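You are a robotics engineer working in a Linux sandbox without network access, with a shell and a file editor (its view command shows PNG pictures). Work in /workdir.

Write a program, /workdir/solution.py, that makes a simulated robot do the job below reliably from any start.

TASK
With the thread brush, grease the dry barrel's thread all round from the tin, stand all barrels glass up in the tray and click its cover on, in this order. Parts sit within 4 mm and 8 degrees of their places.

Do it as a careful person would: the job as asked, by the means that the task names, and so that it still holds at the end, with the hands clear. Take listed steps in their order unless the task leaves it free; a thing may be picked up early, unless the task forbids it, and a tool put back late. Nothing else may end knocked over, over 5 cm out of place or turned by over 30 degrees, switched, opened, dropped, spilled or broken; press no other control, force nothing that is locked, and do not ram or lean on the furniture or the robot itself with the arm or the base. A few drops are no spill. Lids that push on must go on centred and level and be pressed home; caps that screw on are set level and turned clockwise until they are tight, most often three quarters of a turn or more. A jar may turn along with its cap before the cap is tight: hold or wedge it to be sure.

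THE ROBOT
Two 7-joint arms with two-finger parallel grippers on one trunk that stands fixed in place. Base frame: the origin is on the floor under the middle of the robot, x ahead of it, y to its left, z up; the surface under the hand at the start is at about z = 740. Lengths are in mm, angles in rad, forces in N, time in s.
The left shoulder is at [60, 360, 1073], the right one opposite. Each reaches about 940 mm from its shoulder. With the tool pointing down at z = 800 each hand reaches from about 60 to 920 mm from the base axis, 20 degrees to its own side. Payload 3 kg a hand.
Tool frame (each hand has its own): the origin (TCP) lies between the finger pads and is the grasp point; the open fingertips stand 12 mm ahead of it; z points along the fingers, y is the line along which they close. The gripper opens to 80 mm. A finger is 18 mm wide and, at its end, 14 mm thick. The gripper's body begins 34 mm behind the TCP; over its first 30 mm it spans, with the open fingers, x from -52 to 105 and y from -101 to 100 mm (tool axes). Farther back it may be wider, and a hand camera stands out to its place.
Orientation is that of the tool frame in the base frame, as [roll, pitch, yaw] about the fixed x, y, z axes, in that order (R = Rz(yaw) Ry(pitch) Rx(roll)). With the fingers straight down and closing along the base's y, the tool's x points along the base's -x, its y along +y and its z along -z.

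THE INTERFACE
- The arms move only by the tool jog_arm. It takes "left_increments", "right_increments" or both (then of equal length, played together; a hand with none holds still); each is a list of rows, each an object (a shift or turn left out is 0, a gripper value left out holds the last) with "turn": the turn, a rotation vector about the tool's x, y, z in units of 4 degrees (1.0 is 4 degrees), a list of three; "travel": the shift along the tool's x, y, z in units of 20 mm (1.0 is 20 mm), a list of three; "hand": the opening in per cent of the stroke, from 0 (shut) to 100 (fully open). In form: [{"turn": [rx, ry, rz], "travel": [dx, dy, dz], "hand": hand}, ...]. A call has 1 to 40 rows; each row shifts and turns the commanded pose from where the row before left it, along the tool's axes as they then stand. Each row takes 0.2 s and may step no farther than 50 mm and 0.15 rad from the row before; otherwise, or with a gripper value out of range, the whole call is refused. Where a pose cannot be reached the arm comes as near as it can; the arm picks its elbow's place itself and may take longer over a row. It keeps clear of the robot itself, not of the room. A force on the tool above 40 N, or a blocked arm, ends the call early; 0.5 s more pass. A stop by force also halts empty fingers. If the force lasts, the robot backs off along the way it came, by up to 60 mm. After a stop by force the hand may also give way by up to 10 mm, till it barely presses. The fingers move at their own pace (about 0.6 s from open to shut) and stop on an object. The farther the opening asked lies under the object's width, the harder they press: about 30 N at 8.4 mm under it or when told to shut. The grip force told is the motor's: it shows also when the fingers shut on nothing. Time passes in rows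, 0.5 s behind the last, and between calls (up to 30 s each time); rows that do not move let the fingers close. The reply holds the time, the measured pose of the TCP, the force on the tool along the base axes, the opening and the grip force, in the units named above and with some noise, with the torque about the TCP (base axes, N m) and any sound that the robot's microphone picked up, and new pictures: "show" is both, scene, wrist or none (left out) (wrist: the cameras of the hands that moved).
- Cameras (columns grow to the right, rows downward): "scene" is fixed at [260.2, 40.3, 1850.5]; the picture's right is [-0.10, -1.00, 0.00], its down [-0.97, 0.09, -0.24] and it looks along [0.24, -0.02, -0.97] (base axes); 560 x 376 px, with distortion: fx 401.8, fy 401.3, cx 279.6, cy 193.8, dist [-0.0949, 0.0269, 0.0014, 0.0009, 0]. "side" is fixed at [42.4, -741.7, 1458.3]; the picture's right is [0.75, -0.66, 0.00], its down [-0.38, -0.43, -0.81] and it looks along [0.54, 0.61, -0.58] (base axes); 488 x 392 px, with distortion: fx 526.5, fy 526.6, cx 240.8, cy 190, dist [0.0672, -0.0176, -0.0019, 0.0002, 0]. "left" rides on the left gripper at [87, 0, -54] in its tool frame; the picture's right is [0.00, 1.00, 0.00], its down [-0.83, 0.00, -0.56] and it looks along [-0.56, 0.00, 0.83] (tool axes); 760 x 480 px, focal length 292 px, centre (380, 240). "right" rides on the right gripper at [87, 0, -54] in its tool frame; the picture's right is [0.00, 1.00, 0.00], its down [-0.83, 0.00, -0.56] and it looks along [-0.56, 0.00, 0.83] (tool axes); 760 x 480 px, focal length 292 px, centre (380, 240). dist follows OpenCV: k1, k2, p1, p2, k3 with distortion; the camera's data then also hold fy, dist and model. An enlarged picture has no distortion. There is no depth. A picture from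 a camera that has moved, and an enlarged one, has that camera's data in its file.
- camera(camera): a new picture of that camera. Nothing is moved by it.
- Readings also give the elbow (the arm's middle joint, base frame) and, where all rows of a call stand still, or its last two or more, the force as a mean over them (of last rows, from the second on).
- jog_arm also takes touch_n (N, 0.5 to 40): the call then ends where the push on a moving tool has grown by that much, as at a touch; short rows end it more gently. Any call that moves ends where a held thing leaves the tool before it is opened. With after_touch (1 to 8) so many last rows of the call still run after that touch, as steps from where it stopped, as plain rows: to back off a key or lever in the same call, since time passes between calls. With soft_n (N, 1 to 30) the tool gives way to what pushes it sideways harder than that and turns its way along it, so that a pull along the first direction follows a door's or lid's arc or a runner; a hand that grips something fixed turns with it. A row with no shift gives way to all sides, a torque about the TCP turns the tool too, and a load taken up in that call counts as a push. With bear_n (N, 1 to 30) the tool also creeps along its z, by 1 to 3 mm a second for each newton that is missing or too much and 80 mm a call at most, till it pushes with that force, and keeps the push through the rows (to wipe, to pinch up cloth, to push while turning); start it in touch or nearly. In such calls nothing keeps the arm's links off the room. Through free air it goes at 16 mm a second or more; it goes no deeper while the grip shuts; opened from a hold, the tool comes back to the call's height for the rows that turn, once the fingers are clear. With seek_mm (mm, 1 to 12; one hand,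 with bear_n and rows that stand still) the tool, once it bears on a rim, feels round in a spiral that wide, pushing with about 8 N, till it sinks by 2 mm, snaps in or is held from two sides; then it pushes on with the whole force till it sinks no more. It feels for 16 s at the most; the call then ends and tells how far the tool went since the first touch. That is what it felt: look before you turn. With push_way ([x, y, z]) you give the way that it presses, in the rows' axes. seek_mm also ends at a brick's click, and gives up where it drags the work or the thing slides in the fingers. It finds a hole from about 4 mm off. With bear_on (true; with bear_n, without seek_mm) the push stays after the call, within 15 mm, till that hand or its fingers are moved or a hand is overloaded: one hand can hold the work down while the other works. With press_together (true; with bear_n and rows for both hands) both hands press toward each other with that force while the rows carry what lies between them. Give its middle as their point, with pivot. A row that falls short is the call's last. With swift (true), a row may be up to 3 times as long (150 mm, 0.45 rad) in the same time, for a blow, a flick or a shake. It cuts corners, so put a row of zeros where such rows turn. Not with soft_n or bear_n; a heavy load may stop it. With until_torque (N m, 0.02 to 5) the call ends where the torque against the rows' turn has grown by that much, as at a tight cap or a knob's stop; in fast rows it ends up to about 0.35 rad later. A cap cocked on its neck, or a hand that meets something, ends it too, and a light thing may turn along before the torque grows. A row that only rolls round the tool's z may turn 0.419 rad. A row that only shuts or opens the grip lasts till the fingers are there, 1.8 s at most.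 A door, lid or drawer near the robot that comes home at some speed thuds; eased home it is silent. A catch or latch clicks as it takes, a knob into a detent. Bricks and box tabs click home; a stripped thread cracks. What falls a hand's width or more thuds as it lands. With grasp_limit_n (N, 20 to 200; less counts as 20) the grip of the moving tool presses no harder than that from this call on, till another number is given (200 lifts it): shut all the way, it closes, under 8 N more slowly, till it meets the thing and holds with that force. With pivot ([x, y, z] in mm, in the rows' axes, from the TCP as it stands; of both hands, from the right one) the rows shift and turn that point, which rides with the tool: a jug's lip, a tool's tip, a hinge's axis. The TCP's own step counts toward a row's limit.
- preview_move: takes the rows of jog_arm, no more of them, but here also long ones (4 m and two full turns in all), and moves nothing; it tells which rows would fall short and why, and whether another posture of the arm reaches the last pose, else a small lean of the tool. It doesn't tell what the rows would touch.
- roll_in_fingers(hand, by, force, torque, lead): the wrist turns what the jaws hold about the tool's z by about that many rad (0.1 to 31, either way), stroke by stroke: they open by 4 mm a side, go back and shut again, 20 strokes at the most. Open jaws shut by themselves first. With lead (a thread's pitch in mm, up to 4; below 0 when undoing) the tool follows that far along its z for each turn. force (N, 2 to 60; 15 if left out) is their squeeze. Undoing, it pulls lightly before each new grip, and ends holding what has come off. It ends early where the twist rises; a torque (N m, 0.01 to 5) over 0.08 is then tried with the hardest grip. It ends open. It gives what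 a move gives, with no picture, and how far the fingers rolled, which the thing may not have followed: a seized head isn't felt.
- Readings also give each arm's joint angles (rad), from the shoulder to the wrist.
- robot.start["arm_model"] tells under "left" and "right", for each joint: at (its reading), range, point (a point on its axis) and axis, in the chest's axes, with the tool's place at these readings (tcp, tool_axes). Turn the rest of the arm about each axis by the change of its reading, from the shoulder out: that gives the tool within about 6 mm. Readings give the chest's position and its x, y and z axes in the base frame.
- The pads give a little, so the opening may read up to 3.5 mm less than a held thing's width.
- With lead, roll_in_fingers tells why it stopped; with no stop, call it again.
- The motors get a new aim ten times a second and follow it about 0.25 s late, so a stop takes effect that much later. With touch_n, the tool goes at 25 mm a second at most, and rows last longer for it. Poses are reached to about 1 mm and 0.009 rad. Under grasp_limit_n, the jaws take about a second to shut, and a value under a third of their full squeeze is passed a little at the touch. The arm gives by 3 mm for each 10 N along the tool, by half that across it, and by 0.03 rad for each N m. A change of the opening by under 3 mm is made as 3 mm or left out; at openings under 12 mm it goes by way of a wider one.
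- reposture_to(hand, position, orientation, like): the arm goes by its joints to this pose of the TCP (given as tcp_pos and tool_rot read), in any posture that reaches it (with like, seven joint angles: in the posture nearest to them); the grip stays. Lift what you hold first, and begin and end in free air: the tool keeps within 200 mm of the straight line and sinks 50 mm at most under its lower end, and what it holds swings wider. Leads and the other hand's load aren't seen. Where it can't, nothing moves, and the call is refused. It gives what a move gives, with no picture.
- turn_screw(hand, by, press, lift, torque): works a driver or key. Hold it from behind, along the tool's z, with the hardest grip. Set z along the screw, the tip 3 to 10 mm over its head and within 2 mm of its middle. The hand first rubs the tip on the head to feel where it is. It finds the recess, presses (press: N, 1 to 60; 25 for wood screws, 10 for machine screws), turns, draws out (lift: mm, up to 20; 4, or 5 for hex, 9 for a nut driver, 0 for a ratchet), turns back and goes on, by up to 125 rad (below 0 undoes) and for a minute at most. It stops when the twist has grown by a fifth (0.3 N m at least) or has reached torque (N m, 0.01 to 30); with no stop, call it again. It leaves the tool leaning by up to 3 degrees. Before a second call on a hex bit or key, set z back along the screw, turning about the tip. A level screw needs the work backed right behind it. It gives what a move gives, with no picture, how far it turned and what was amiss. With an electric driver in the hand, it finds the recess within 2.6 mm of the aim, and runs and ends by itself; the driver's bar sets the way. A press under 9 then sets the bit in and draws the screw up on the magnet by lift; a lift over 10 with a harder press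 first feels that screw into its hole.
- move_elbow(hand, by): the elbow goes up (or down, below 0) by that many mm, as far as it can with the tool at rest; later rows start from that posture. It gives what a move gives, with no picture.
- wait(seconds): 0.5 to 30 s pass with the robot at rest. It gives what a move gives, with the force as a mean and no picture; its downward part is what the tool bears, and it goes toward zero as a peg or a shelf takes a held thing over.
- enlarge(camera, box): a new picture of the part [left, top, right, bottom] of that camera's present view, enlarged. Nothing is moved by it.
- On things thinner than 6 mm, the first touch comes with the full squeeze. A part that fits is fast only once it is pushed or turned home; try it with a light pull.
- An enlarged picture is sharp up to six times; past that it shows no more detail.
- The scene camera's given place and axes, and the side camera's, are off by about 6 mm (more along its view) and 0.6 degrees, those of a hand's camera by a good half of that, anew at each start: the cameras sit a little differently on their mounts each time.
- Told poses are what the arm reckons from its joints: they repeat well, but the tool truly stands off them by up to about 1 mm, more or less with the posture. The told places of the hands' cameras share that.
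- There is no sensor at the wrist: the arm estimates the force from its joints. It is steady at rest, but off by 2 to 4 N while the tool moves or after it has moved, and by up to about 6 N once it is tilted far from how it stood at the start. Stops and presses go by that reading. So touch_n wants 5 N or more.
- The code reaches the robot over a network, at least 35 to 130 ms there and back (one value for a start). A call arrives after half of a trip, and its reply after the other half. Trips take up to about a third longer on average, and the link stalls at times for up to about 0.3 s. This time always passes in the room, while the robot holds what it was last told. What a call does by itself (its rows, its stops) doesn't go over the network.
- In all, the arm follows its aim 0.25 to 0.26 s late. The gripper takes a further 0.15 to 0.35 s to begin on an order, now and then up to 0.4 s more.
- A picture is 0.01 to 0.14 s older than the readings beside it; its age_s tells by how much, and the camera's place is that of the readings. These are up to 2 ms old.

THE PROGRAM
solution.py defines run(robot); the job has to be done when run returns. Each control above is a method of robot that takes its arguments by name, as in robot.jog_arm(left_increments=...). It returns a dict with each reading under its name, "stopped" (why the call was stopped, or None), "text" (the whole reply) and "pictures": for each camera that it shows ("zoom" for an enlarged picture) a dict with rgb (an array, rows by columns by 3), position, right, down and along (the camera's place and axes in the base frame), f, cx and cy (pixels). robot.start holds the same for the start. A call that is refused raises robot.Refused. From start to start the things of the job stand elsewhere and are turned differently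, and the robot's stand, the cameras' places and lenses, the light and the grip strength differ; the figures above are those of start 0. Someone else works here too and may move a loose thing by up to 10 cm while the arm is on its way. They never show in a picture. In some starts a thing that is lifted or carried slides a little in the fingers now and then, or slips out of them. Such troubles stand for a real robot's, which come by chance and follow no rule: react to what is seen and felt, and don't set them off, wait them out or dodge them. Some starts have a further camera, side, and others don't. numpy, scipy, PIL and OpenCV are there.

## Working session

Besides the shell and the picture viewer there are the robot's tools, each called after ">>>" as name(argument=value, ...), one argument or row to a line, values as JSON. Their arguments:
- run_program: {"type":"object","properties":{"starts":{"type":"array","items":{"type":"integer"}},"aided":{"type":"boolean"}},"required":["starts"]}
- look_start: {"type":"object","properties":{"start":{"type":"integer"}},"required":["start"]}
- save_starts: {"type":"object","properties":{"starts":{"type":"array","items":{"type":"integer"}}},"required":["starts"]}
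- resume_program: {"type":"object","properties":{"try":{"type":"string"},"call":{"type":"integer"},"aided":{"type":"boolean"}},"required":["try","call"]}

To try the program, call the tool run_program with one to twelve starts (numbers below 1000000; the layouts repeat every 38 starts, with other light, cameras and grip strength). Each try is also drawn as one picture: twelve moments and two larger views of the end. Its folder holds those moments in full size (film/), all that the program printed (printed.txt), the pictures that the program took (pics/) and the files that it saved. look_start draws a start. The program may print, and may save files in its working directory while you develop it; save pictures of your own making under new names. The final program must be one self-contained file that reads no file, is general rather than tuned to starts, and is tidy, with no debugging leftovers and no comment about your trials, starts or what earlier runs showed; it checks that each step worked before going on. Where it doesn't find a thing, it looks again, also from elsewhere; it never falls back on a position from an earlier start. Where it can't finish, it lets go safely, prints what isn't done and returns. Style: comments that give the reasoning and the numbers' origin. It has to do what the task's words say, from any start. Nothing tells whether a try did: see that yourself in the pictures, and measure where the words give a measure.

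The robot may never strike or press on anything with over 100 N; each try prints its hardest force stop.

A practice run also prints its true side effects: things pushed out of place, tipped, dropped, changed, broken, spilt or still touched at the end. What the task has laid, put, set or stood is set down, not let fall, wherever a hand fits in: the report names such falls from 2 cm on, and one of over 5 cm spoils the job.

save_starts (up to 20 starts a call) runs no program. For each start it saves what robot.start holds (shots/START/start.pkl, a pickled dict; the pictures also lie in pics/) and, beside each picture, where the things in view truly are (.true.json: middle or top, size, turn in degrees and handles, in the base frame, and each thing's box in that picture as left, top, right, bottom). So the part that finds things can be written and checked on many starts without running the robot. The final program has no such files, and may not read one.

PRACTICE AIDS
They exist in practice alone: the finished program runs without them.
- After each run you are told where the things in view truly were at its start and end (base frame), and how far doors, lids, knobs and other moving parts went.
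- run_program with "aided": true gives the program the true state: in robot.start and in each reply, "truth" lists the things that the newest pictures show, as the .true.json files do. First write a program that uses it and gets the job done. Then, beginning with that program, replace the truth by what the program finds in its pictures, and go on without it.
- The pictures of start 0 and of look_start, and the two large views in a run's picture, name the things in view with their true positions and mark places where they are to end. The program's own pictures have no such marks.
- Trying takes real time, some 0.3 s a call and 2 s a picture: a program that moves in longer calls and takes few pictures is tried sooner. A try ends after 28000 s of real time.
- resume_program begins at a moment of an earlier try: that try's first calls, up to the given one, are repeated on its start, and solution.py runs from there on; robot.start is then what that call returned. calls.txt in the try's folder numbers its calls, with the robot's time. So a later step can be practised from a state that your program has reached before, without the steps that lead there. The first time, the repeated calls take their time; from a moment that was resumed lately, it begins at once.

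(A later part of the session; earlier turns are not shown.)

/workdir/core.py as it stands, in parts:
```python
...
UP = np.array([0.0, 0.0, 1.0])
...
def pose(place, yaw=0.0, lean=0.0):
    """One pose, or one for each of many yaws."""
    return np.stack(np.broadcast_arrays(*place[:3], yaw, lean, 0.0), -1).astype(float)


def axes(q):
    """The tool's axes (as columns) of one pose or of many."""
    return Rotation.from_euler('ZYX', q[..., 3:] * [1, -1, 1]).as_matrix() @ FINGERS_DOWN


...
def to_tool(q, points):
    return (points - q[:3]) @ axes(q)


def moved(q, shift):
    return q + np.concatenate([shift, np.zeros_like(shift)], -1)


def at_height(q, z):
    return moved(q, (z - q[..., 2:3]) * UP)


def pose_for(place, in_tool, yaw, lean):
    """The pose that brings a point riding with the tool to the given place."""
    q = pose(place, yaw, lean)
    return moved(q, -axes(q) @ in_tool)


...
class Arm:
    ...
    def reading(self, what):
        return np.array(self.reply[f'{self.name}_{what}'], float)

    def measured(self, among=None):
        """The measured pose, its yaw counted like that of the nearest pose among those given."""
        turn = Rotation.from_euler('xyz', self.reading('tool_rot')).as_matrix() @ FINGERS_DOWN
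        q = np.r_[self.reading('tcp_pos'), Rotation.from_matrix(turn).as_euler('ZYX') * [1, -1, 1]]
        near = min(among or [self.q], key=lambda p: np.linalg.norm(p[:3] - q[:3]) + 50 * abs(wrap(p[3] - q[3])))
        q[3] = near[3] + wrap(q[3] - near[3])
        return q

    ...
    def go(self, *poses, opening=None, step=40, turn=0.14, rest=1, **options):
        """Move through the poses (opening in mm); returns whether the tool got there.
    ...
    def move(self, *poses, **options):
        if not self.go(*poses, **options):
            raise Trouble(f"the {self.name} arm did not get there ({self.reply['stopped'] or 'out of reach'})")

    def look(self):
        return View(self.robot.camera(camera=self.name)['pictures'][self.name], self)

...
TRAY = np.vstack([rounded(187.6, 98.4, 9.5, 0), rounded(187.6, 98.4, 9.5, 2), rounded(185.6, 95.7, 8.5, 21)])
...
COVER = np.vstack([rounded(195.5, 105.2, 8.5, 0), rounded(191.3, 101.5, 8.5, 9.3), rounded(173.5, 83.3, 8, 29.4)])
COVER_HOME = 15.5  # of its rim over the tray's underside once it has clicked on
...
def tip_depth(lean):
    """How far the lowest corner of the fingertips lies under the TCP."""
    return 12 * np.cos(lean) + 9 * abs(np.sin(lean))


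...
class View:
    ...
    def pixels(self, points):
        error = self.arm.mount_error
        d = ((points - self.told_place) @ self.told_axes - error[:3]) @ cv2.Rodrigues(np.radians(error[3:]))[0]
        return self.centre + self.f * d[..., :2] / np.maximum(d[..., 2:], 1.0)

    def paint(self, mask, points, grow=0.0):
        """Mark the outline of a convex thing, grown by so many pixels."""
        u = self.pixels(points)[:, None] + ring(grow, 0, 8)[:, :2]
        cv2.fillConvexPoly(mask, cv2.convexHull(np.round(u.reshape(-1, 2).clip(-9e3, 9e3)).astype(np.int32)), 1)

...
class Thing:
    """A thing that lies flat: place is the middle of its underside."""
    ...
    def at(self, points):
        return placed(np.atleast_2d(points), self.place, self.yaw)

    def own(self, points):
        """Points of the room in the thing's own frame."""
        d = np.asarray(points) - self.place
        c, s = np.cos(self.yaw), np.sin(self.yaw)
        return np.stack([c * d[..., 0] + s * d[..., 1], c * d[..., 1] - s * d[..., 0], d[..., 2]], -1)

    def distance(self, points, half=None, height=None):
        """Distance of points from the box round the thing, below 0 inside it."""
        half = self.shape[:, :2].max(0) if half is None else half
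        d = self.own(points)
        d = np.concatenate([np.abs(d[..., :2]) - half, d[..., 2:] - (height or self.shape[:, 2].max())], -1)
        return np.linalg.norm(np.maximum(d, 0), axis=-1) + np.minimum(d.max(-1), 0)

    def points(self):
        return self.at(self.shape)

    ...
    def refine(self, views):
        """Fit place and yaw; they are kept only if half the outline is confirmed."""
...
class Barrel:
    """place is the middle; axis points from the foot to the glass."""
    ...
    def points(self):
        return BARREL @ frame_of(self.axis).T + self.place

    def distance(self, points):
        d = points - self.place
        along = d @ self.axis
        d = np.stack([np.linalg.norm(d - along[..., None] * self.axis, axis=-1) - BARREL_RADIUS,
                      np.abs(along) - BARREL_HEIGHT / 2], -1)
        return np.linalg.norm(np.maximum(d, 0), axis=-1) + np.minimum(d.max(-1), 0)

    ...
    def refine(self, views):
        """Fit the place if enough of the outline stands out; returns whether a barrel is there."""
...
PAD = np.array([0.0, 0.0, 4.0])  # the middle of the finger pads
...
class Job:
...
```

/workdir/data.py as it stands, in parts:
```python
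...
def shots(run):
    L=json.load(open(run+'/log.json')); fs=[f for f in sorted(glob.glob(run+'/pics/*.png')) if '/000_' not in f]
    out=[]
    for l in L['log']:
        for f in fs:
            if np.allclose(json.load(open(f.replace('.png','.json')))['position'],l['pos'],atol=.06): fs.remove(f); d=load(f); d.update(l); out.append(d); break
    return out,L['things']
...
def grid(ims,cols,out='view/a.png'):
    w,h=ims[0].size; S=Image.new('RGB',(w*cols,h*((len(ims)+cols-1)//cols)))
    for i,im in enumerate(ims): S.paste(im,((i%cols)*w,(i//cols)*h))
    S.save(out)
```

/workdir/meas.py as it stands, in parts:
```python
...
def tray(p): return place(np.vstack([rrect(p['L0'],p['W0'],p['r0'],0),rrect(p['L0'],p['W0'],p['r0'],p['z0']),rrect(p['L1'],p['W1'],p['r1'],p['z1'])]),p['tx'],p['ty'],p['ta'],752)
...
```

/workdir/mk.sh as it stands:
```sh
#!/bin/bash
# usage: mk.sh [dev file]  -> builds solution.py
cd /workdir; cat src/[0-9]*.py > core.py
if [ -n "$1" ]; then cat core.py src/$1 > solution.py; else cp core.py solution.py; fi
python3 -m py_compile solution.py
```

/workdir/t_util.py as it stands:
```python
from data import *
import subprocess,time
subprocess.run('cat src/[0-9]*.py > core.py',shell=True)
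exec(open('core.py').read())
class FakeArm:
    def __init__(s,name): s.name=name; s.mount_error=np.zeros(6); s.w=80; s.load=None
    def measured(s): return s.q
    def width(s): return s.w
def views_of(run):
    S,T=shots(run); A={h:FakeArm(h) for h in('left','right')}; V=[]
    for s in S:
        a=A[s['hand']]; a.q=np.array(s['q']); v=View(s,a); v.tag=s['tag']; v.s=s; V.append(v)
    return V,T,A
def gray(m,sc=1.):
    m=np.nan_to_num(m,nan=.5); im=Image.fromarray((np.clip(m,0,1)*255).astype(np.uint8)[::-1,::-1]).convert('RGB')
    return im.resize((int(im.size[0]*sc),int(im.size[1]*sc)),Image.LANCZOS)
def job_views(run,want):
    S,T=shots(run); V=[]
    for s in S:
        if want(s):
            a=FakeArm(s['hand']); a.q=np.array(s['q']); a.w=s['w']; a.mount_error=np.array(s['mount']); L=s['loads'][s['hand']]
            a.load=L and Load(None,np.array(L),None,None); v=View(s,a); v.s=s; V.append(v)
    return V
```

```bash
cd /workdir; awk '$1>=262 && $1<=284' runs/024_start43/drift.txt; cat runs/024_start43/printed.txt | tail -5 | cut -c1-300; python3 - <<'E'
from data import *
S,T=shots('runs/024_start43')
for s in S:
    if 262<s['n']<290:
        print(s['n'],s['file'],s['hand'],np.round(s['q'],2))
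        for t in s['truth']:
            if 'cover' in t['name'] or 'tray' in t['name']: print('   ',t)
E
ls runs/024_start43/film; ls runs | tail -20
```

```text
262 r release [ 0.5 -0.4 -0.8] [-1. -1. -1.] [-0.5  0.4 -1.6] 31.9
264 r travel [-0.8 -0.1  0.3] [1. 3. 2.] [-0.8  0.6 -0.5] 79.7
266 r travel [ 0.1  0.2 -1.1] [ 2. -4.  6.] [-1.   1.2  0. ] 79.7
268 r close_tray [-0.1  0.3 -0.3] [ 3. -4. -4.] [-1.8 -0.3 -0.4] 37.2
269 r take [0.4 0.3 0.3] [ 3. -4. -4.] [-2.  -0.1  2.5] 37.2
270 r take [ 0.  0. -0.] [ 1. -1. -1.] [-2.3 -0.2  2.5] 21.1
271 r take [-0.8 -0.4 -0.5] [-4. -2.  2.] [-1.   1.1 -0.1] 21.1
272 r travel [0.4 0.1 1. ] [-4.  3. -1.] [-1.5  0.7 -1.1] 21.1
274 r lower [ 0.7 -0.3 -0.2] [-6.  3. -1.] [-1.7  0.7  0.7] 21.1
275 r lower [ 0.8 -0.5  6.8] [ 3. -6.  2.] [-0.4  0.5  1.5] 21.1
276 r close_tray [ 2.5  0.9 17.3] [1. 6. 1.] [-0.8 -0.7  4.2] 21.1
277 r close_tray [ 2.8  1.2 17.1] [-1. 10.  2.] [-2.3 -2.3 27.6] 21.1
278 r travel [ -1.5  -1.6 -12.9] [ 1. -1. -5.] [-1.4  1.7  0.3] 21.1
279 r lower [-0.5 -0.9 19. ] [4. 6. 4.] [-0.3  0.  -0.9] 21.4
280 r release [-0.2  0.   0. ] [ 0. -5. -1.] [ 0.2 -0.5  0.3] 30.4
281 r release [-0.5 -0.3 -0.5] [ 0. -5. -1.] [-1.6  0.7 -1.6] 30.4
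282 r travel [0.5 2.6 1.9] [-6. -2. -7.] [1.3 0.9 0.1] 30.4
283 r park [-0.4  0.1  0.9] [-6. -0.  2.] [-2.1 -0.2  0.1] 30.4
284 l survey [ 1.6 -0.4 -1.5] [6. 5. 4.] [-0.3  0.7  0.3] 80.0
265 runs/024_start43/pics/307_right.png right [733.4   60.9  912.3    0.53   0.18   0.  ]
    {'name': 'small blister tray', 'centre': [735.0, 59.0, 763.0], 'size': [188.0, 98.0, 22.0], 'yaw': 30.0, 'tilt': 0, 'foot_top_z': [752.0, 774.0]}
    {'name': 'small clear cover', 'centre': [855.0, -300.0, 762.0], 'size': [195.0, 105.0, 45.0], 'yaw': -7.0, 'tilt': 0, 'foot_top_z': [740.0, 785.0]}
    {'name': 'tray leaflet', 'centre': [1013.0, 115.0, 873.0], 'size': [420.0, 193.0, 265.0], 'yaw': -90.0, 'tilt': 0, 'foot_top_z': [740.0, 1005.0]}
267 runs/024_start43/pics/309_right.png right [ 853.1  -295.4   890.9    -0.11    0.17    0.01]
    {'name': 'small blister tray', 'centre': [735.0, 59.0, 763.0], 'size': [188.0, 98.0, 22.0], 'yaw': 30.0, 'tilt': 0, 'foot_top_z': [752.0, 774.0]}
    {'name': 'small clear cover', 'centre': [855.0, -300.0, 762.0], 'size': [195.0, 105.0, 45.0], 'yaw': -7.0, 'tilt': 0, 'foot_top_z': [740.0, 785.0]}
    {'name': 'tray leaflet', 'centre': [1013.0, 115.0, 873.0], 'size': [420.0, 193.0, 265.0], 'yaw': -90.0, 'tilt': 0, 'foot_top_z': [740.0, 1005.0]}
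273 runs/024_start43/pics/316_right.png right [741.1   63.   868.     0.52   0.18  -0.  ]
    {'name': 'small blister tray', 'centre': [735.0, 59.0, 763.0], 'size': [188.0, 98.0, 22.0], 'yaw': 30.0, 'tilt': 0, 'foot_top_z': [752.0, 774.0]}
    {'name': 'small clear cover', 'centre': [742.0, 64.0, 846.0], 'size': [195.0, 105.0, 45.0], 'yaw': 30.0, 'tilt': 1, 'foot_top_z': [822.0, 869.0]}
    {'name': 'tray leaflet', 'centre': [1013.0, 115.0, 873.0], 'size': [420.0, 193.0, 265.0], 'yaw': -90.0, 'tilt': 0, 'foot_top_z': [740.0, 1005.0]}
285 runs/024_start43/pics/328_left.png left [ 361.6   -60.4  1058.5     0.01    0.      0.  ]
    {'name': 'small blister tray', 'centre': [832.0, -227.0, 758.0], 'size': [188.0, 98.0, 22.0], 'yaw': -6.0, 'tilt': 7, 'foot_top_z': [740.0, 775.0]}
    {'name': 'small clear cover', 'centre': [848.0, -306.0, 783.0], 'size': [195.0, 105.0, 45.0], 'yaw': 1.0, 'tilt': 25, 'foot_top_z': [740.0, 826.0]}
287 runs/024_start43/pics/331_left.png left [617.6 181.9 990.4   0.    0.    0. ]
    {'name': 'small blister tray', 'centre': [832.0, -227.0, 758.0], 'size': [188.0, 98.0, 22.0], 'yaw': -6.0, 'tilt': 7, 'foot_top_z': [740.0, 775.0]}
    {'name': 'small clear cover', 'centre': [848.0, -306.0, 783.0], 'size': [195.0, 105.0, 45.0], 'yaw': 1.0, 'tilt': 25, 'foot_top_z': [740.0, 826.0]}
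    {'name': 'tray leaflet', 'centre': [1013.0, 115.0, 873.0], 'size': [420.0, 193.0, 265.0], 'yaw': -90.0, 'tilt': 0, 'foot_top_z': [740.0, 1005.0]}
289 runs/024_start43/pics/333_left.png left [647.3  280.6  990.9   -1.57   0.     0.  ]
    {'name': 'small blister tray', 'centre': [832.0, -227.0, 758.0], 'size': [188.0, 98.0, 22.0], 'yaw': -6.0, 'tilt': 7, 'foot_top_z': [740.0, 775.0]}
    {'name': 'small clear cover', 'centre': [848.0, -306.0, 783.0], 'size': [195.0, 105.0, 45.0], 'yaw': 1.0, 'tilt': 25, 'foot_top_z': [740.0, 826.0]}
    {'name': 'tray leaflet', 'centre': [1013.0, 115.0, 873.0], 'size': [420.0, 193.0, 265.0], 'yaw': -90.0, 'tilt': 0, 'foot_top_z': [740.0, 1005.0]}
00_0s.png
01_41s.png
02_74s.png
03_115s.png
04_173s.png
05_221s.png
06_307s.png
07_385s.png
08_537s.png
09_751s.png
10_837s.png
11_978s.png
013_start0
014_start0
016_start43
017_start43
018_start42
018_start47
018_start52
018_start53
018_start58
018_start60
018_start64
018_start67
018_start71
018_start73
019_start38
020_start38
021_start38
022_start42
023_start42
024_start43
```

```bash
cd /workdir; cat > t1.py <<'E'
from t_util import *
V=job_views('runs/024_start43',lambda s:s['n'] in(265,267,273))
for v in V: print(v.s['n'],v.arm.mount_error)
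v=V[0]
t=Thing(TRAY,[735,59,752],np.radians(30)); t0=Thing(TRAY,[735,59,752],np.radians(30))
print(t.refine([v]),t.place,np.degrees(t.yaw))
ims=[]
for v in V:
    im=v.s['rgb'].copy(); im=cv2.resize(im,None,fx=1,fy=1)
    for th,c in((t0,(0,255,0)),(t,(255,255,0))):
        u=cv2.convexHull(np.round(v.pixels(th.points())).astype(np.int32)); cv2.polylines(im,[u],True,c,1)
    ims.append(Image.fromarray(im))
grid(ims,2)
E
python3 t1.py
```

```text
265 [ 2.24 -0.61  4.21  0.29  0.16 -0.14]
267 [ 2.24 -0.61  4.21  0.29  0.16 -0.14]
273 [ 2.24 -0.61  4.21  0.29  0.16 -0.14]
True [741.3   63.24 752.  ] 29.942583747167458
```

View /workdir/view/a.png

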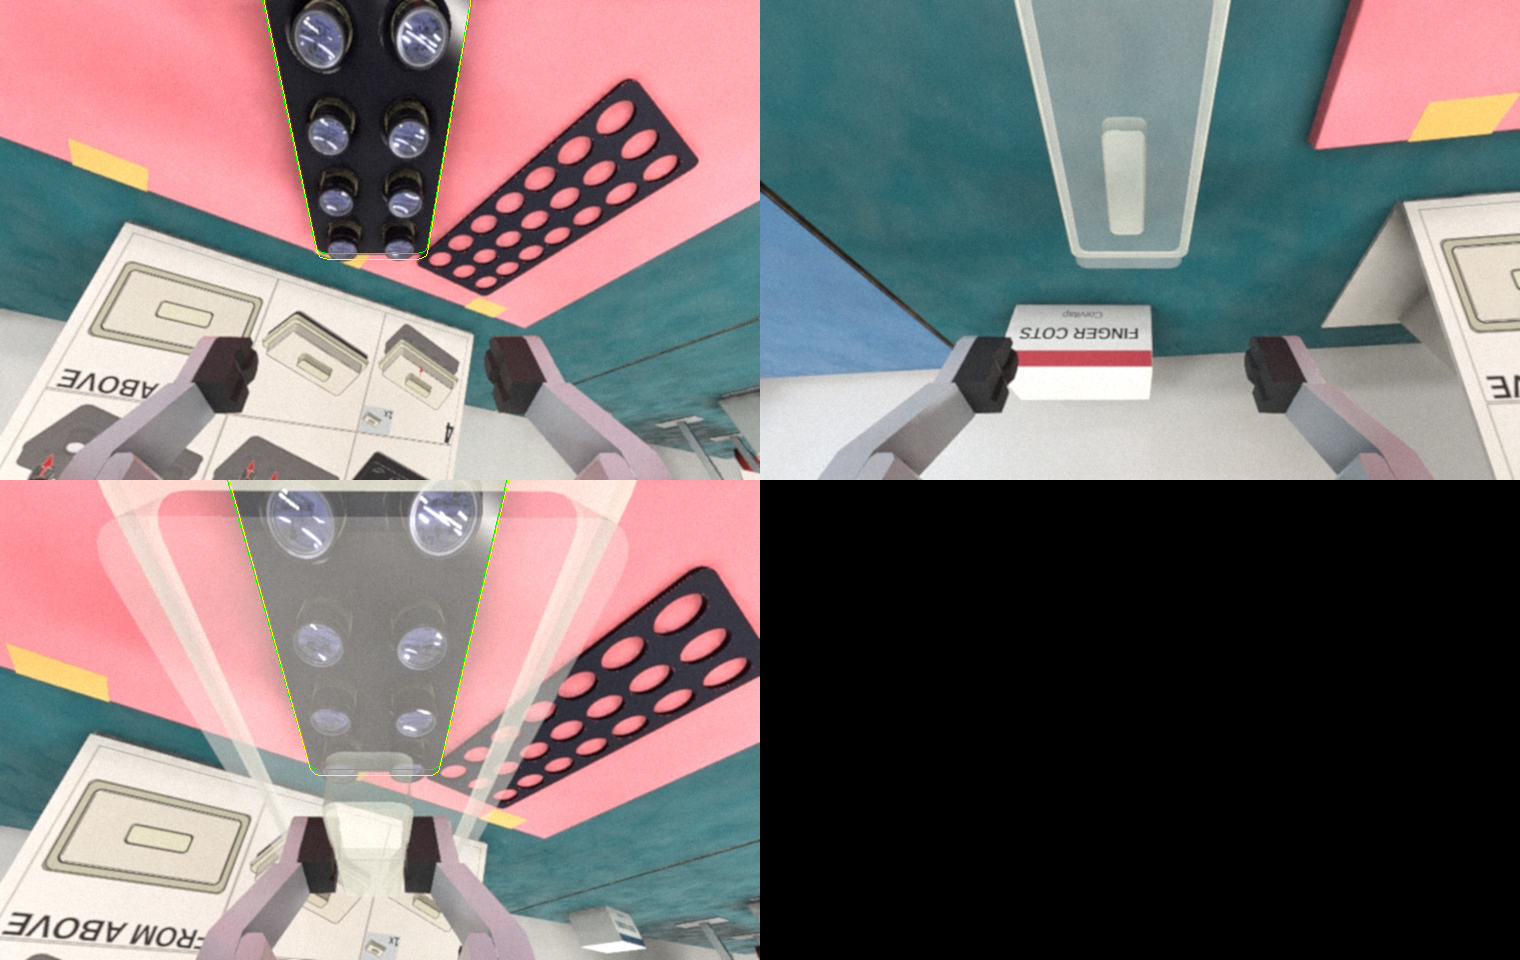

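```bash
cd /workdir
cat > src/dev_c1.py <<'E'

def run(robot):
    job=Job(robot); arm=job.right
    def T(name):
        r=robot.camera(camera='scene'); t=[t for t in r['truth'] if name in t['name']][0]; return t
    def show(tag):
        r=robot.camera(camera='scene')
        print(tag,[(t['centre'],t['yaw'],t['tilt']) for t in r['truth'] if 'blister' in t['name'] or 'cover' in t['name']])
    cover=Thing(COVER,[855,-300,740],np.radians(-7)); tray=Thing(TRAY,[735,59,752],np.radians(30))
    lean=np.radians(10)
    take=at_height(pose_for(cover.place,PAD,cover.yaw,lean),740+29.4+2+tip_depth(lean))
    # views for later study
    for q in [pose((640,0,950),0.52),pose((780,-20,950),2.1),pose((690,140,950),-1.05),pose((740,-290,940),-0.12),pose((800,-190,940),-1.4),pose((800,-400,940),1.3)]:
        if arm.go(at_height(arm.q,950),q,opening=80): arm.look()
        print('view',q,arm.measured().round(2))
    arm.move(at_height(take,880),opening=37)
    job.take(arm,cover,take,21.5,880)
    put=pose_for(tray.place+COVER_HOME*UP,to_tool(take,cover.place),tray.yaw,lean)
    arm.move(at_height(put,870)); arm.look(); show('hover')
    for a,b in [(0,0),(2,0),(-2,0),(3.5,0),(-3.5,0),(5,0),(-5,0),(0,2),(0,-2),(0,3.5),(0,-3.5),(0,5)]:
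        t=T('blister'); tray=Thing(TRAY,[*t['centre'][:2],752],np.radians(t['yaw']))
        put=pose_for(tray.at([a,b,COVER_HOME])[0],to_tool(take,cover.place),tray.yaw,lean)
        arm.move(at_height(put,put[2]+14),step=10)
        ok=arm.go(moved(put,-2*UP),step=2,touch_n=8)
        print((a,b),'h',(arm.measured()-put)[:3].round(1),ok,arm.reading('wrist_force'),arm.reading('moment'),[l for l in arm.reply['text'].split('\n') if 'heard' in l])
        show('   down')
        arm.move(at_height(arm.q,put[2]+14),step=10)
        show('   up')
E
./mk.sh dev_c1.py
```

```text
(no output)
```

>>> resume_program(
  try="024_start43",
  call=262,
  aided=true,
)

```text
start 43: the program ran to its end; ended at 644 s after 91 calls; force stops 0; side effects: tu cover is still touched; picture: runs/025_start43/film.png
truly, at the start (base frame, mm): thread brush middle [570.0, -45.0, 774.0], turned 90.0 degrees; dry barrel middle [586.0, 93.0, 770.0], turned -168.0 degrees; small blister tray middle [735.0, 59.0, 763.0], turned 30.0 degrees; finished barrel middle [816.0, 309.0, 770.0], turned -120.0 degrees; finished barrel middle [547.0, 280.0, 770.0], turned 54.0 degrees; finished barrel middle [545.0, 192.0, 770.0], turned 39.0 degrees; finished barrel middle [891.0, 194.0, 752.0], turned -90.0 degrees; finished barrel middle [582.0, 142.0, 770.0], turned 40.0 degrees; finished barrel middle [710.0, 304.0, 770.0], turned -87.0 degrees; finished barrel middle [800.0, -118.0, 770.0], turned -75.0 degrees; small clear cover middle [855.0, -300.0, 762.0], turned -7.0 degrees; grease tin middle [664.0, -86.0, 762.0], turned -111.0 degrees
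truly, at the end (base frame, mm): thread brush middle [571.0, -44.0, 774.0], turned 90.0 degrees; dry barrel middle [766.0, 54.0, 774.0], turned -150.0 degrees; small blister tray middle [734.0, 62.0, 763.0], turned 30.0 degrees; finished barrel middle [705.0, 69.0, 774.0], turned -112.0 degrees; finished barrel middle [781.0, 113.0, 774.0], turned 134.0 degrees; finished barrel middle [803.0, 75.0, 774.0], turned -81.0 degrees; finished barrel middle [664.0, 48.0, 774.0], turned -21.0 degrees; finished barrel middle [726.0, 30.0, 774.0], turned 19.0 degrees; finished barrel middle [744.0, 93.0, 774.0], turned -67.0 degrees; finished barrel middle [687.0, 9.0, 774.0], turned -70.0 degrees; small clear cover middle [731.0, 66.0, 804.0], turned 30.0 degrees; lot hole plate middle [725.0, 215.0, 754.0], turned -94.0 degrees; grease tin middle [664.0, -86.0, 762.0], turned -111.0 degrees; tray leaflet middle [1013.0, 115.0, 873.0], turned -90.0 degrees
4.0, 59.0, 791.0], 30.0, 0)]
   up [([734.0, 59.0, 763.0], 30.0, 0), ([733.0, 59.0, 801.0], 30.0, 0)]
(2, 0) h [0.2 0.5 0.6] True [-1.4  0.   5.2] [-0.05 -0.06  0.14] []
   down [([735.0, 60.0, 763.0], 30.0, 0), ([735.0, 60.0, 791.0], 30.0, 0)]
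   up [([735.0, 60.0, 763.0], 30.0, 0), ([734.0, 60.0, 801.0], 30.0, 0)]
(-2, 0) h [0.8 0.6 0.7] True [-0.8 -0.8  4.3] [-0.11 -0.04  0.03] []
   down [([733.0, 59.0, 763.0], 30.0, 0), ([733.0, 59.0, 791.0], 30.0, 0)]
   up [([732.0, 59.0, 763.0], 30.0, 0), ([733.0, 59.0, 802.0], 30.0, 0)]
(3.5, 0) h [-0.   0.6  0.7] True [-2.   0.6  4.7] [-0.19 -0.03 -0.04] []
   down [([734.0, 61.0, 763.0], 30.0, 0), ([734.0, 61.0, 791.0], 30.0, 0)]
   up [([734.0, 61.0, 763.0], 30.0, 0), ([734.0, 60.0, 802.0], 30.0, 0)]
(-3.5, 0) h [0.  0.5 3.2] False [-1.4  0.2  2.4] [-0.01 -0.17  0.01] []
   down [([734.0, 61.0, 763.0], 30.0, 0), ([731.0, 60.0, 793.0], 30.0, 2)]
   up [([734.0, 61.0, 763.0], 30.0, 0), ([731.0, 60.0, 804.0], 30.0, 2)]
(5, 0) h [0.9 0.3 2.9] False [-1.2  0.3  0.5] [-0.09 -0.24  0.04] []
   down [([734.0, 61.0, 763.0], 30.0, 0), ([738.0, 63.0, 793.0], 30.0, 2)]
   up [([734.0, 61.0, 763.0], 30.0, 0), ([737.0, 63.0, 803.0], 30.0, 2)]
(-5, 0) h [0.8 0.7 2.5] False [-0.6  0.1  0.4] [ 0.24 -0.19  0.03] []
   down [([734.0, 61.0, 763.0], 30.0, 0), ([730.0, 59.0, 793.0], 30.0, 2)]
   up [([734.0, 61.0, 763.0], 30.0, 0), ([730.0, 59.0, 804.0], 30.0, 2)]
(0, 2) h [0.6 0.3 0.5] True [-0.4 -0.9  5.2] [-0.23  0.18  0.1 ] []
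   down [([733.0, 63.0, 763.0], 30.0, 0), ([733.0, 63.0, 791.0], 30.0, 1)]
   up [([733.0, 63.0, 763.0], 30.0, 0), ([733.0, 62.0, 802.0], 30.0, 1)]
(0, -2) h [0.2 0.5 1.1] True [-0.8  0.7  4.9] [-0.19  0.11  0.04] []
   down [([734.0, 62.0, 763.0], 30.0, 0), ([734.0, 61.0, 791.0], 30.0, 1)]
   up [([734.0, 62.0, 763.0], 30.0, 0), ([734.0, 61.0, 802.0], 30.0, 1)]
(0, 3.5) h [0.3 0.  5.4] False [-1.   0.2  1.9] [ 0.09 -0.04 -0.04] []
   down [([734.0, 62.0, 763.0], 30.0, 0), ([732.0, 65.0, 796.0], 30.0, 1)]
   up [([734.0, 62.0, 763.0], 30.0, 0), ([732.0, 65.0, 804.0], 30.0, 1)]
(0, -3.5) h [0.1 0.8 6. ] False [-0.8  0.3  1.2] [ 0.18 -0.19 -0.11] []
   down [([734.0, 62.0, 763.0], 30.0, 0), ([735.0, 59.0, 796.0], 30.0, 0)]
   up [([734.0, 62.0, 763.0], 30.0, 0), ([735.0, 59.0, 804.0], 30.0, 0)]
(0, 5) h [0.4 0.  4.8] False [-1.3  0.2  0.7] [ 0.07 -0.3   0.04] []
   down [([734.0, 62.0, 763.0], 30.0, 0), ([731.0, 66.0, 795.0], 30.0, 1)]
   up [([734.0, 62.0, 763.0], 30.0, 0), ([731.0, 66.0, 804.0], 30.0, 1)]
```

```bash
cd /workdir
cat > t1.py <<'E'
from t_util import *
for run in ('runs/024_start43','runs/021_start38'):
  V=job_views(run,lambda s:'deliver' in s['tag'] or 'close_tray' in s['tag'])
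  for v in V:
    T=[t for t in v.s['truth'] if 'blister' in t['name']]
    if not T: continue
    T=T[0]; P=[*T['centre'][:2],752]; Y=np.radians(T['yaw']); out=[]
    t0=Thing(TRAY,P,Y)
    seated=[Barrel(t['centre'],UP) for t in v.s['truth'] if 'barrel' in t['name'] and t0.distance(np.array(t['centre']))<3]
    for k in range(2):
        t=Thing(TRAY,P,Y); ok=t.refine([v]); out+=[ok,t0.own(t.place)[:2].round(1),round(np.degrees(t.yaw-Y),1)]
        for b in seated: v.paint(v.hidden,b.points(),1.5)
    print(v.s['n'],v.s['hand'][0],len(seated),*out)
E
python3 t1.py
```

```text
102 l 0 True [ 0.8 -0.1] -0.2 True [ 0.8 -0.1] -0.2
116 l 1 True [ 0.7 -0.6] -0.1 True [ 0.7 -0.6] -0.1
130 l 2 True [ 0.8 -0.4] -0.2 True [ 0.8 -0.4] -0.2
146 r 3 True [0.8 0.7] -0.0 True [0.8 0.7] -0.0
162 l 4 True [ 1.2 -0. ] -0.2 True [ 1.2 -0. ] -0.2
178 r 5 True [0.2 0.4] 0.0 True [0.2 0.4] 0.0
217 l 6 True [0.3 0.5] -0.2 True [0.3 0.5] -0.2
257 r 7 True [1.  2.1] 0.1 True [0.9 2. ] 0.0
265 r 8 True [7.6 0.5] -0.1 True [1.6 0.5] -0.1
267 r 8 False [0. 0.] 0.0 False [0. 0.] 0.0
273 r 8 False [0. 0.] 0.0 False [0. 0.] 0.0
99 l 0 True [-1.2  0.6] 0.3 True [-1.2  0.6] 0.3
114 l 1 True [-1.3  0.3] 0.2 True [-1.3  0.3] 0.2
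151 r 1 True [-0.3 -1.4] -0.0 True [-0.3 -1.4] -0.0
166 r 2 True [ 0.6 -0.7] -0.0 True [ 0.6 -0.7] -0.0
180 r 3 True [ 0.1 -0.9] 0.2 True [ 0.1 -0.9] 0.2
194 r 4 True [ 0.4 -0.8] -0.2 True [ 0.4 -0.8] -0.2
213 l 5 True [0.1 0.8] -0.2 True [0.1 0.8] -0.2
227 l 6 True [-0.   0.8] 0.0 True [-0.   0.8] 0.0
264 l 6 True [-1.  -0.6] 0.3 True [-1.  -0.6] 0.3
278 l 7 True [-1.3 -0.4] 0.3 True [-1.3 -0.4] 0.3
```

```bash
cd /workdir; sed -n 275,290p runs/025_start43/calls.txt; cat > src/dev_c2.py <<'E'

def run(robot):
    job=Job(robot); arm=job.right
    def show(tag):
        r=robot.camera(camera='scene')
        print(tag,[(t['centre'],t['yaw'],t['tilt']) for t in r['truth'] if 'blister' in t['name'] or 'cover' in t['name']])
    cover=Thing(COVER,[855,-300,740],np.radians(-7)); tray=Thing(TRAY,[735,59,752],np.radians(30))
    lean=np.radians(10)
    take=at_height(pose_for(cover.place,PAD,cover.yaw,lean),740+29.4+2+tip_depth(lean))
    put=pose_for(tray.at([OFF[0],OFF[1],COVER_HOME])[0],to_tool(take,cover.place),tray.yaw,lean)
    arm.move(at_height(put,put[2]+14),step=10)
    ok=arm.go(moved(put,-2*UP),step=2,touch_n=8); print(ok,(arm.measured()-put)[:3].round(1)); show('touch')
    r=robot.jog_arm(right_increments=[{}]*5,bear_n=25,seek_mm=6,push_way=(-UP@axes(put)).tolist()); arm.reply=r
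    print([l for l in r['text'].split('\n') if not l.startswith(('left','right','chest'))]); print((arm.measured()-put)[:3].round(1),arm.reading('wrist_force')); show('seek')
OFF=(-4.5,0)
E
./mk.sh dev_c2.py
```

```text
275 575.4 s jog_arm
276 580.2 s jog_arm
277 582.3 s jog_arm
278 584.5 s jog_arm
279 587.2 s jog_arm
280 587.3 s camera
281 587.4 s camera
282 587.5 s camera
283 589.2 s jog_arm
284 591.8 s jog_arm
285 591.9 s camera
286 593.1 s jog_arm
287 593.1 s camera
288 593.2 s camera
289 594.2 s jog_arm
290 596.5 s jog_arm
```

>>> resume_program(
  try="025_start43",
  call=279,
  aided=true,
)

```text
start 43: the program ran to its end; ended at 595 s after 5 calls; force stops 0; side effects: tu cover is still touched; picture: runs/026_start43/film.png
truly, at the start (base frame, mm): thread brush middle [570.0, -45.0, 774.0], turned 90.0 degrees; dry barrel middle [586.0, 93.0, 770.0], turned -168.0 degrees; small blister tray middle [735.0, 59.0, 763.0], turned 30.0 degrees; finished barrel middle [816.0, 309.0, 770.0], turned -120.0 degrees; finished barrel middle [547.0, 280.0, 770.0], turned 54.0 degrees; finished barrel middle [545.0, 192.0, 770.0], turned 39.0 degrees; finished barrel middle [891.0, 194.0, 752.0], turned -90.0 degrees; finished barrel middle [582.0, 142.0, 770.0], turned 40.0 degrees; finished barrel middle [710.0, 304.0, 770.0], turned -87.0 degrees; finished barrel middle [800.0, -118.0, 770.0], turned -75.0 degrees; small clear cover middle [855.0, -300.0, 762.0], turned -7.0 degrees; grease tin middle [664.0, -86.0, 762.0], turned -111.0 degrees
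truly, at the end (base frame, mm): thread brush middle [571.0, -44.0, 774.0], turned 90.0 degrees; finished barrel middle [782.0, 111.0, 774.0], turned 134.0 degrees; small blister tray middle [734.0, 58.0, 763.0], turned 30.0 degrees; finished barrel middle [702.0, 65.0, 774.0], turned -114.0 degrees; finished barrel middle [803.0, 72.0, 774.0], turned -83.0 degrees; finished barrel middle [664.0, 45.0, 774.0], turned -21.0 degrees; finished barrel middle [726.0, 28.0, 774.0], turned 19.0 degrees; finished barrel middle [741.0, 88.0, 774.0], turned -70.0 degrees; finished barrel middle [687.0, 6.0, 774.0], turned -70.0 degrees; dry barrel middle [765.0, 50.0, 774.0], turned -150.0 degrees; small clear cover middle [734.0, 58.0, 790.0], turned 30.0 degrees; lot hole plate middle [725.0, 215.0, 754.0], turned -94.0 degrees; grease tin middle [664.0, -86.0, 762.0], turned -111.0 degrees; tray leaflet middle [1013.0, 115.0, 873.0], turned -90.0 degrees
False [1.4 0.5 7.8]
touch [([735.0, 58.0, 763.0], 30.0, 0), ([733.0, 58.0, 798.0], 30.0, 5)]
['t: 594.7', 'the right tool went since the first touch: [2.0, 1.4, -6.2]', 'heard: snap', 'stopped in row 5 (right hand): it sank and bears again, or is held from two sides; the commanded pose is now the measured one']
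[ 4.1  2.2 -0.9] [-1.6 -0.3  1.7]
seek [([734.0, 58.0, 763.0], 30.0, 0), ([734.0, 58.0, 790.0], 30.0, 0)]
```

```bash
cd /workdir; sed -i 's/^OFF=.*/OFF=(2,4.5)/' src/dev_c2.py; ./mk.sh dev_c2.py
```

```text
(no output)
```

>>> resume_program(
  try="025_start43",
  call=279,
  aided=true,
)

```text
start 43: the program ran to its end; ended at 602 s after 5 calls; force stops 0; side effects: tu cover is still touched; picture: runs/027_start43/film.png
truly, at the start (base frame, mm): thread brush middle [570.0, -45.0, 774.0], turned 90.0 degrees; dry barrel middle [586.0, 93.0, 770.0], turned -168.0 degrees; small blister tray middle [735.0, 59.0, 763.0], turned 30.0 degrees; finished barrel middle [816.0, 309.0, 770.0], turned -120.0 degrees; finished barrel middle [547.0, 280.0, 770.0], turned 54.0 degrees; finished barrel middle [545.0, 192.0, 770.0], turned 39.0 degrees; finished barrel middle [891.0, 194.0, 752.0], turned -90.0 degrees; finished barrel middle [582.0, 142.0, 770.0], turned 40.0 degrees; finished barrel middle [710.0, 304.0, 770.0], turned -87.0 degrees; finished barrel middle [800.0, -118.0, 770.0], turned -75.0 degrees; small clear cover middle [855.0, -300.0, 762.0], turned -7.0 degrees; grease tin middle [664.0, -86.0, 762.0], turned -111.0 degrees
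truly, at the end (base frame, mm): thread brush middle [571.0, -44.0, 774.0], turned 90.0 degrees; finished barrel middle [786.0, 112.0, 774.0], turned 135.0 degrees; small blister tray middle [738.0, 59.0, 763.0], turned 31.0 degrees; finished barrel middle [707.0, 68.0, 774.0], turned -109.0 degrees; finished barrel middle [808.0, 76.0, 774.0], turned -83.0 degrees; finished barrel middle [669.0, 44.0, 774.0], turned -20.0 degrees; finished barrel middle [730.0, 29.0, 774.0], turned 20.0 degrees; finished barrel middle [747.0, 91.0, 774.0], turned -65.0 degrees; finished barrel middle [692.0, 6.0, 774.0], turned -69.0 degrees; dry barrel middle [769.0, 53.0, 774.0], turned -149.0 degrees; small clear cover middle [738.0, 59.0, 790.0], turned 31.0 degrees; lot hole plate middle [725.0, 215.0, 754.0], turned -94.0 degrees; grease tin middle [664.0, -86.0, 762.0], turned -111.0 degrees; tray leaflet middle [1013.0, 115.0, 873.0], turned -90.0 degrees
False [0.8 1.  6.3]
touch [([735.0, 59.0, 763.0], 30.0, 0), ([734.0, 64.0, 796.0], 30.0, 0)]
['t: 601.7', 'the right tool went since the first touch: [4.3, -5.7, -6.6]', 'heard: snap', 'stopped in row 5 (right hand): it sank and bears again, or is held from two sides; the commanded pose is now the measured one']
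[ 5.1 -4.6 -1. ] [-2.8 -0.7  2.9]
seek [([738.0, 59.0, 763.0], 31.0, 0), ([738.0, 59.0, 790.0], 31.0, 0)]
```

```bash
cd /workdir; sed -i 's/^OFF=.*/OFF=(0,0)/' src/dev_c2.py; ./mk.sh dev_c2.py
```

```text
(no output)
```

>>> resume_program(
  try="025_start43",
  call=279,
  aided=true,
)

```text
start 43: the program ran to its end; ended at 609 s after 5 calls; force stops 0; side effects: tu cover is still touched; picture: runs/028_start43/film.png
truly, at the start (base frame, mm): thread brush middle [570.0, -45.0, 774.0], turned 90.0 degrees; dry barrel middle [586.0, 93.0, 770.0], turned -168.0 degrees; small blister tray middle [735.0, 59.0, 763.0], turned 30.0 degrees; finished barrel middle [816.0, 309.0, 770.0], turned -120.0 degrees; finished barrel middle [547.0, 280.0, 770.0], turned 54.0 degrees; finished barrel middle [545.0, 192.0, 770.0], turned 39.0 degrees; finished barrel middle [891.0, 194.0, 752.0], turned -90.0 degrees; finished barrel middle [582.0, 142.0, 770.0], turned 40.0 degrees; finished barrel middle [710.0, 304.0, 770.0], turned -87.0 degrees; finished barrel middle [800.0, -118.0, 770.0], turned -75.0 degrees; small clear cover middle [855.0, -300.0, 762.0], turned -7.0 degrees; grease tin middle [664.0, -86.0, 762.0], turned -111.0 degrees
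truly, at the end (base frame, mm): thread brush middle [571.0, -44.0, 774.0], turned 90.0 degrees; dry barrel middle [773.0, 50.0, 774.0], turned -150.0 degrees; small blister tray middle [741.0, 58.0, 763.0], turned 30.0 degrees; finished barrel middle [712.0, 67.0, 774.0], turned -111.0 degrees; finished barrel middle [789.0, 112.0, 774.0], turned 135.0 degrees; finished barrel middle [812.0, 74.0, 774.0], turned -82.0 degrees; finished barrel middle [670.0, 45.0, 774.0], turned -21.0 degrees; finished barrel middle [733.0, 28.0, 774.0], turned 20.0 degrees; finished barrel middle [750.0, 91.0, 774.0], turned -66.0 degrees; finished barrel middle [694.0, 6.0, 774.0], turned -69.0 degrees; small clear cover middle [741.0, 58.0, 791.0], turned 30.0 degrees; lot hole plate middle [725.0, 215.0, 754.0], turned -94.0 degrees; grease tin middle [664.0, -86.0, 762.0], turned -111.0 degrees; tray leaflet middle [1013.0, 115.0, 873.0], turned -90.0 degrees
True [0.8 0.1 0.8]
touch [([735.0, 58.0, 763.0], 30.0, 0), ([735.0, 59.0, 791.0], 30.0, 0)]
['t: 608.6', 'the right tool went since the first touch: [5.9, -1.0, 0.0]']
[ 7.2 -0.7  0.5] [-2.6  4.7  7.8]
seek [([741.0, 58.0, 763.0], 30.0, 0), ([741.0, 58.0, 791.0], 30.0, 0)]
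```

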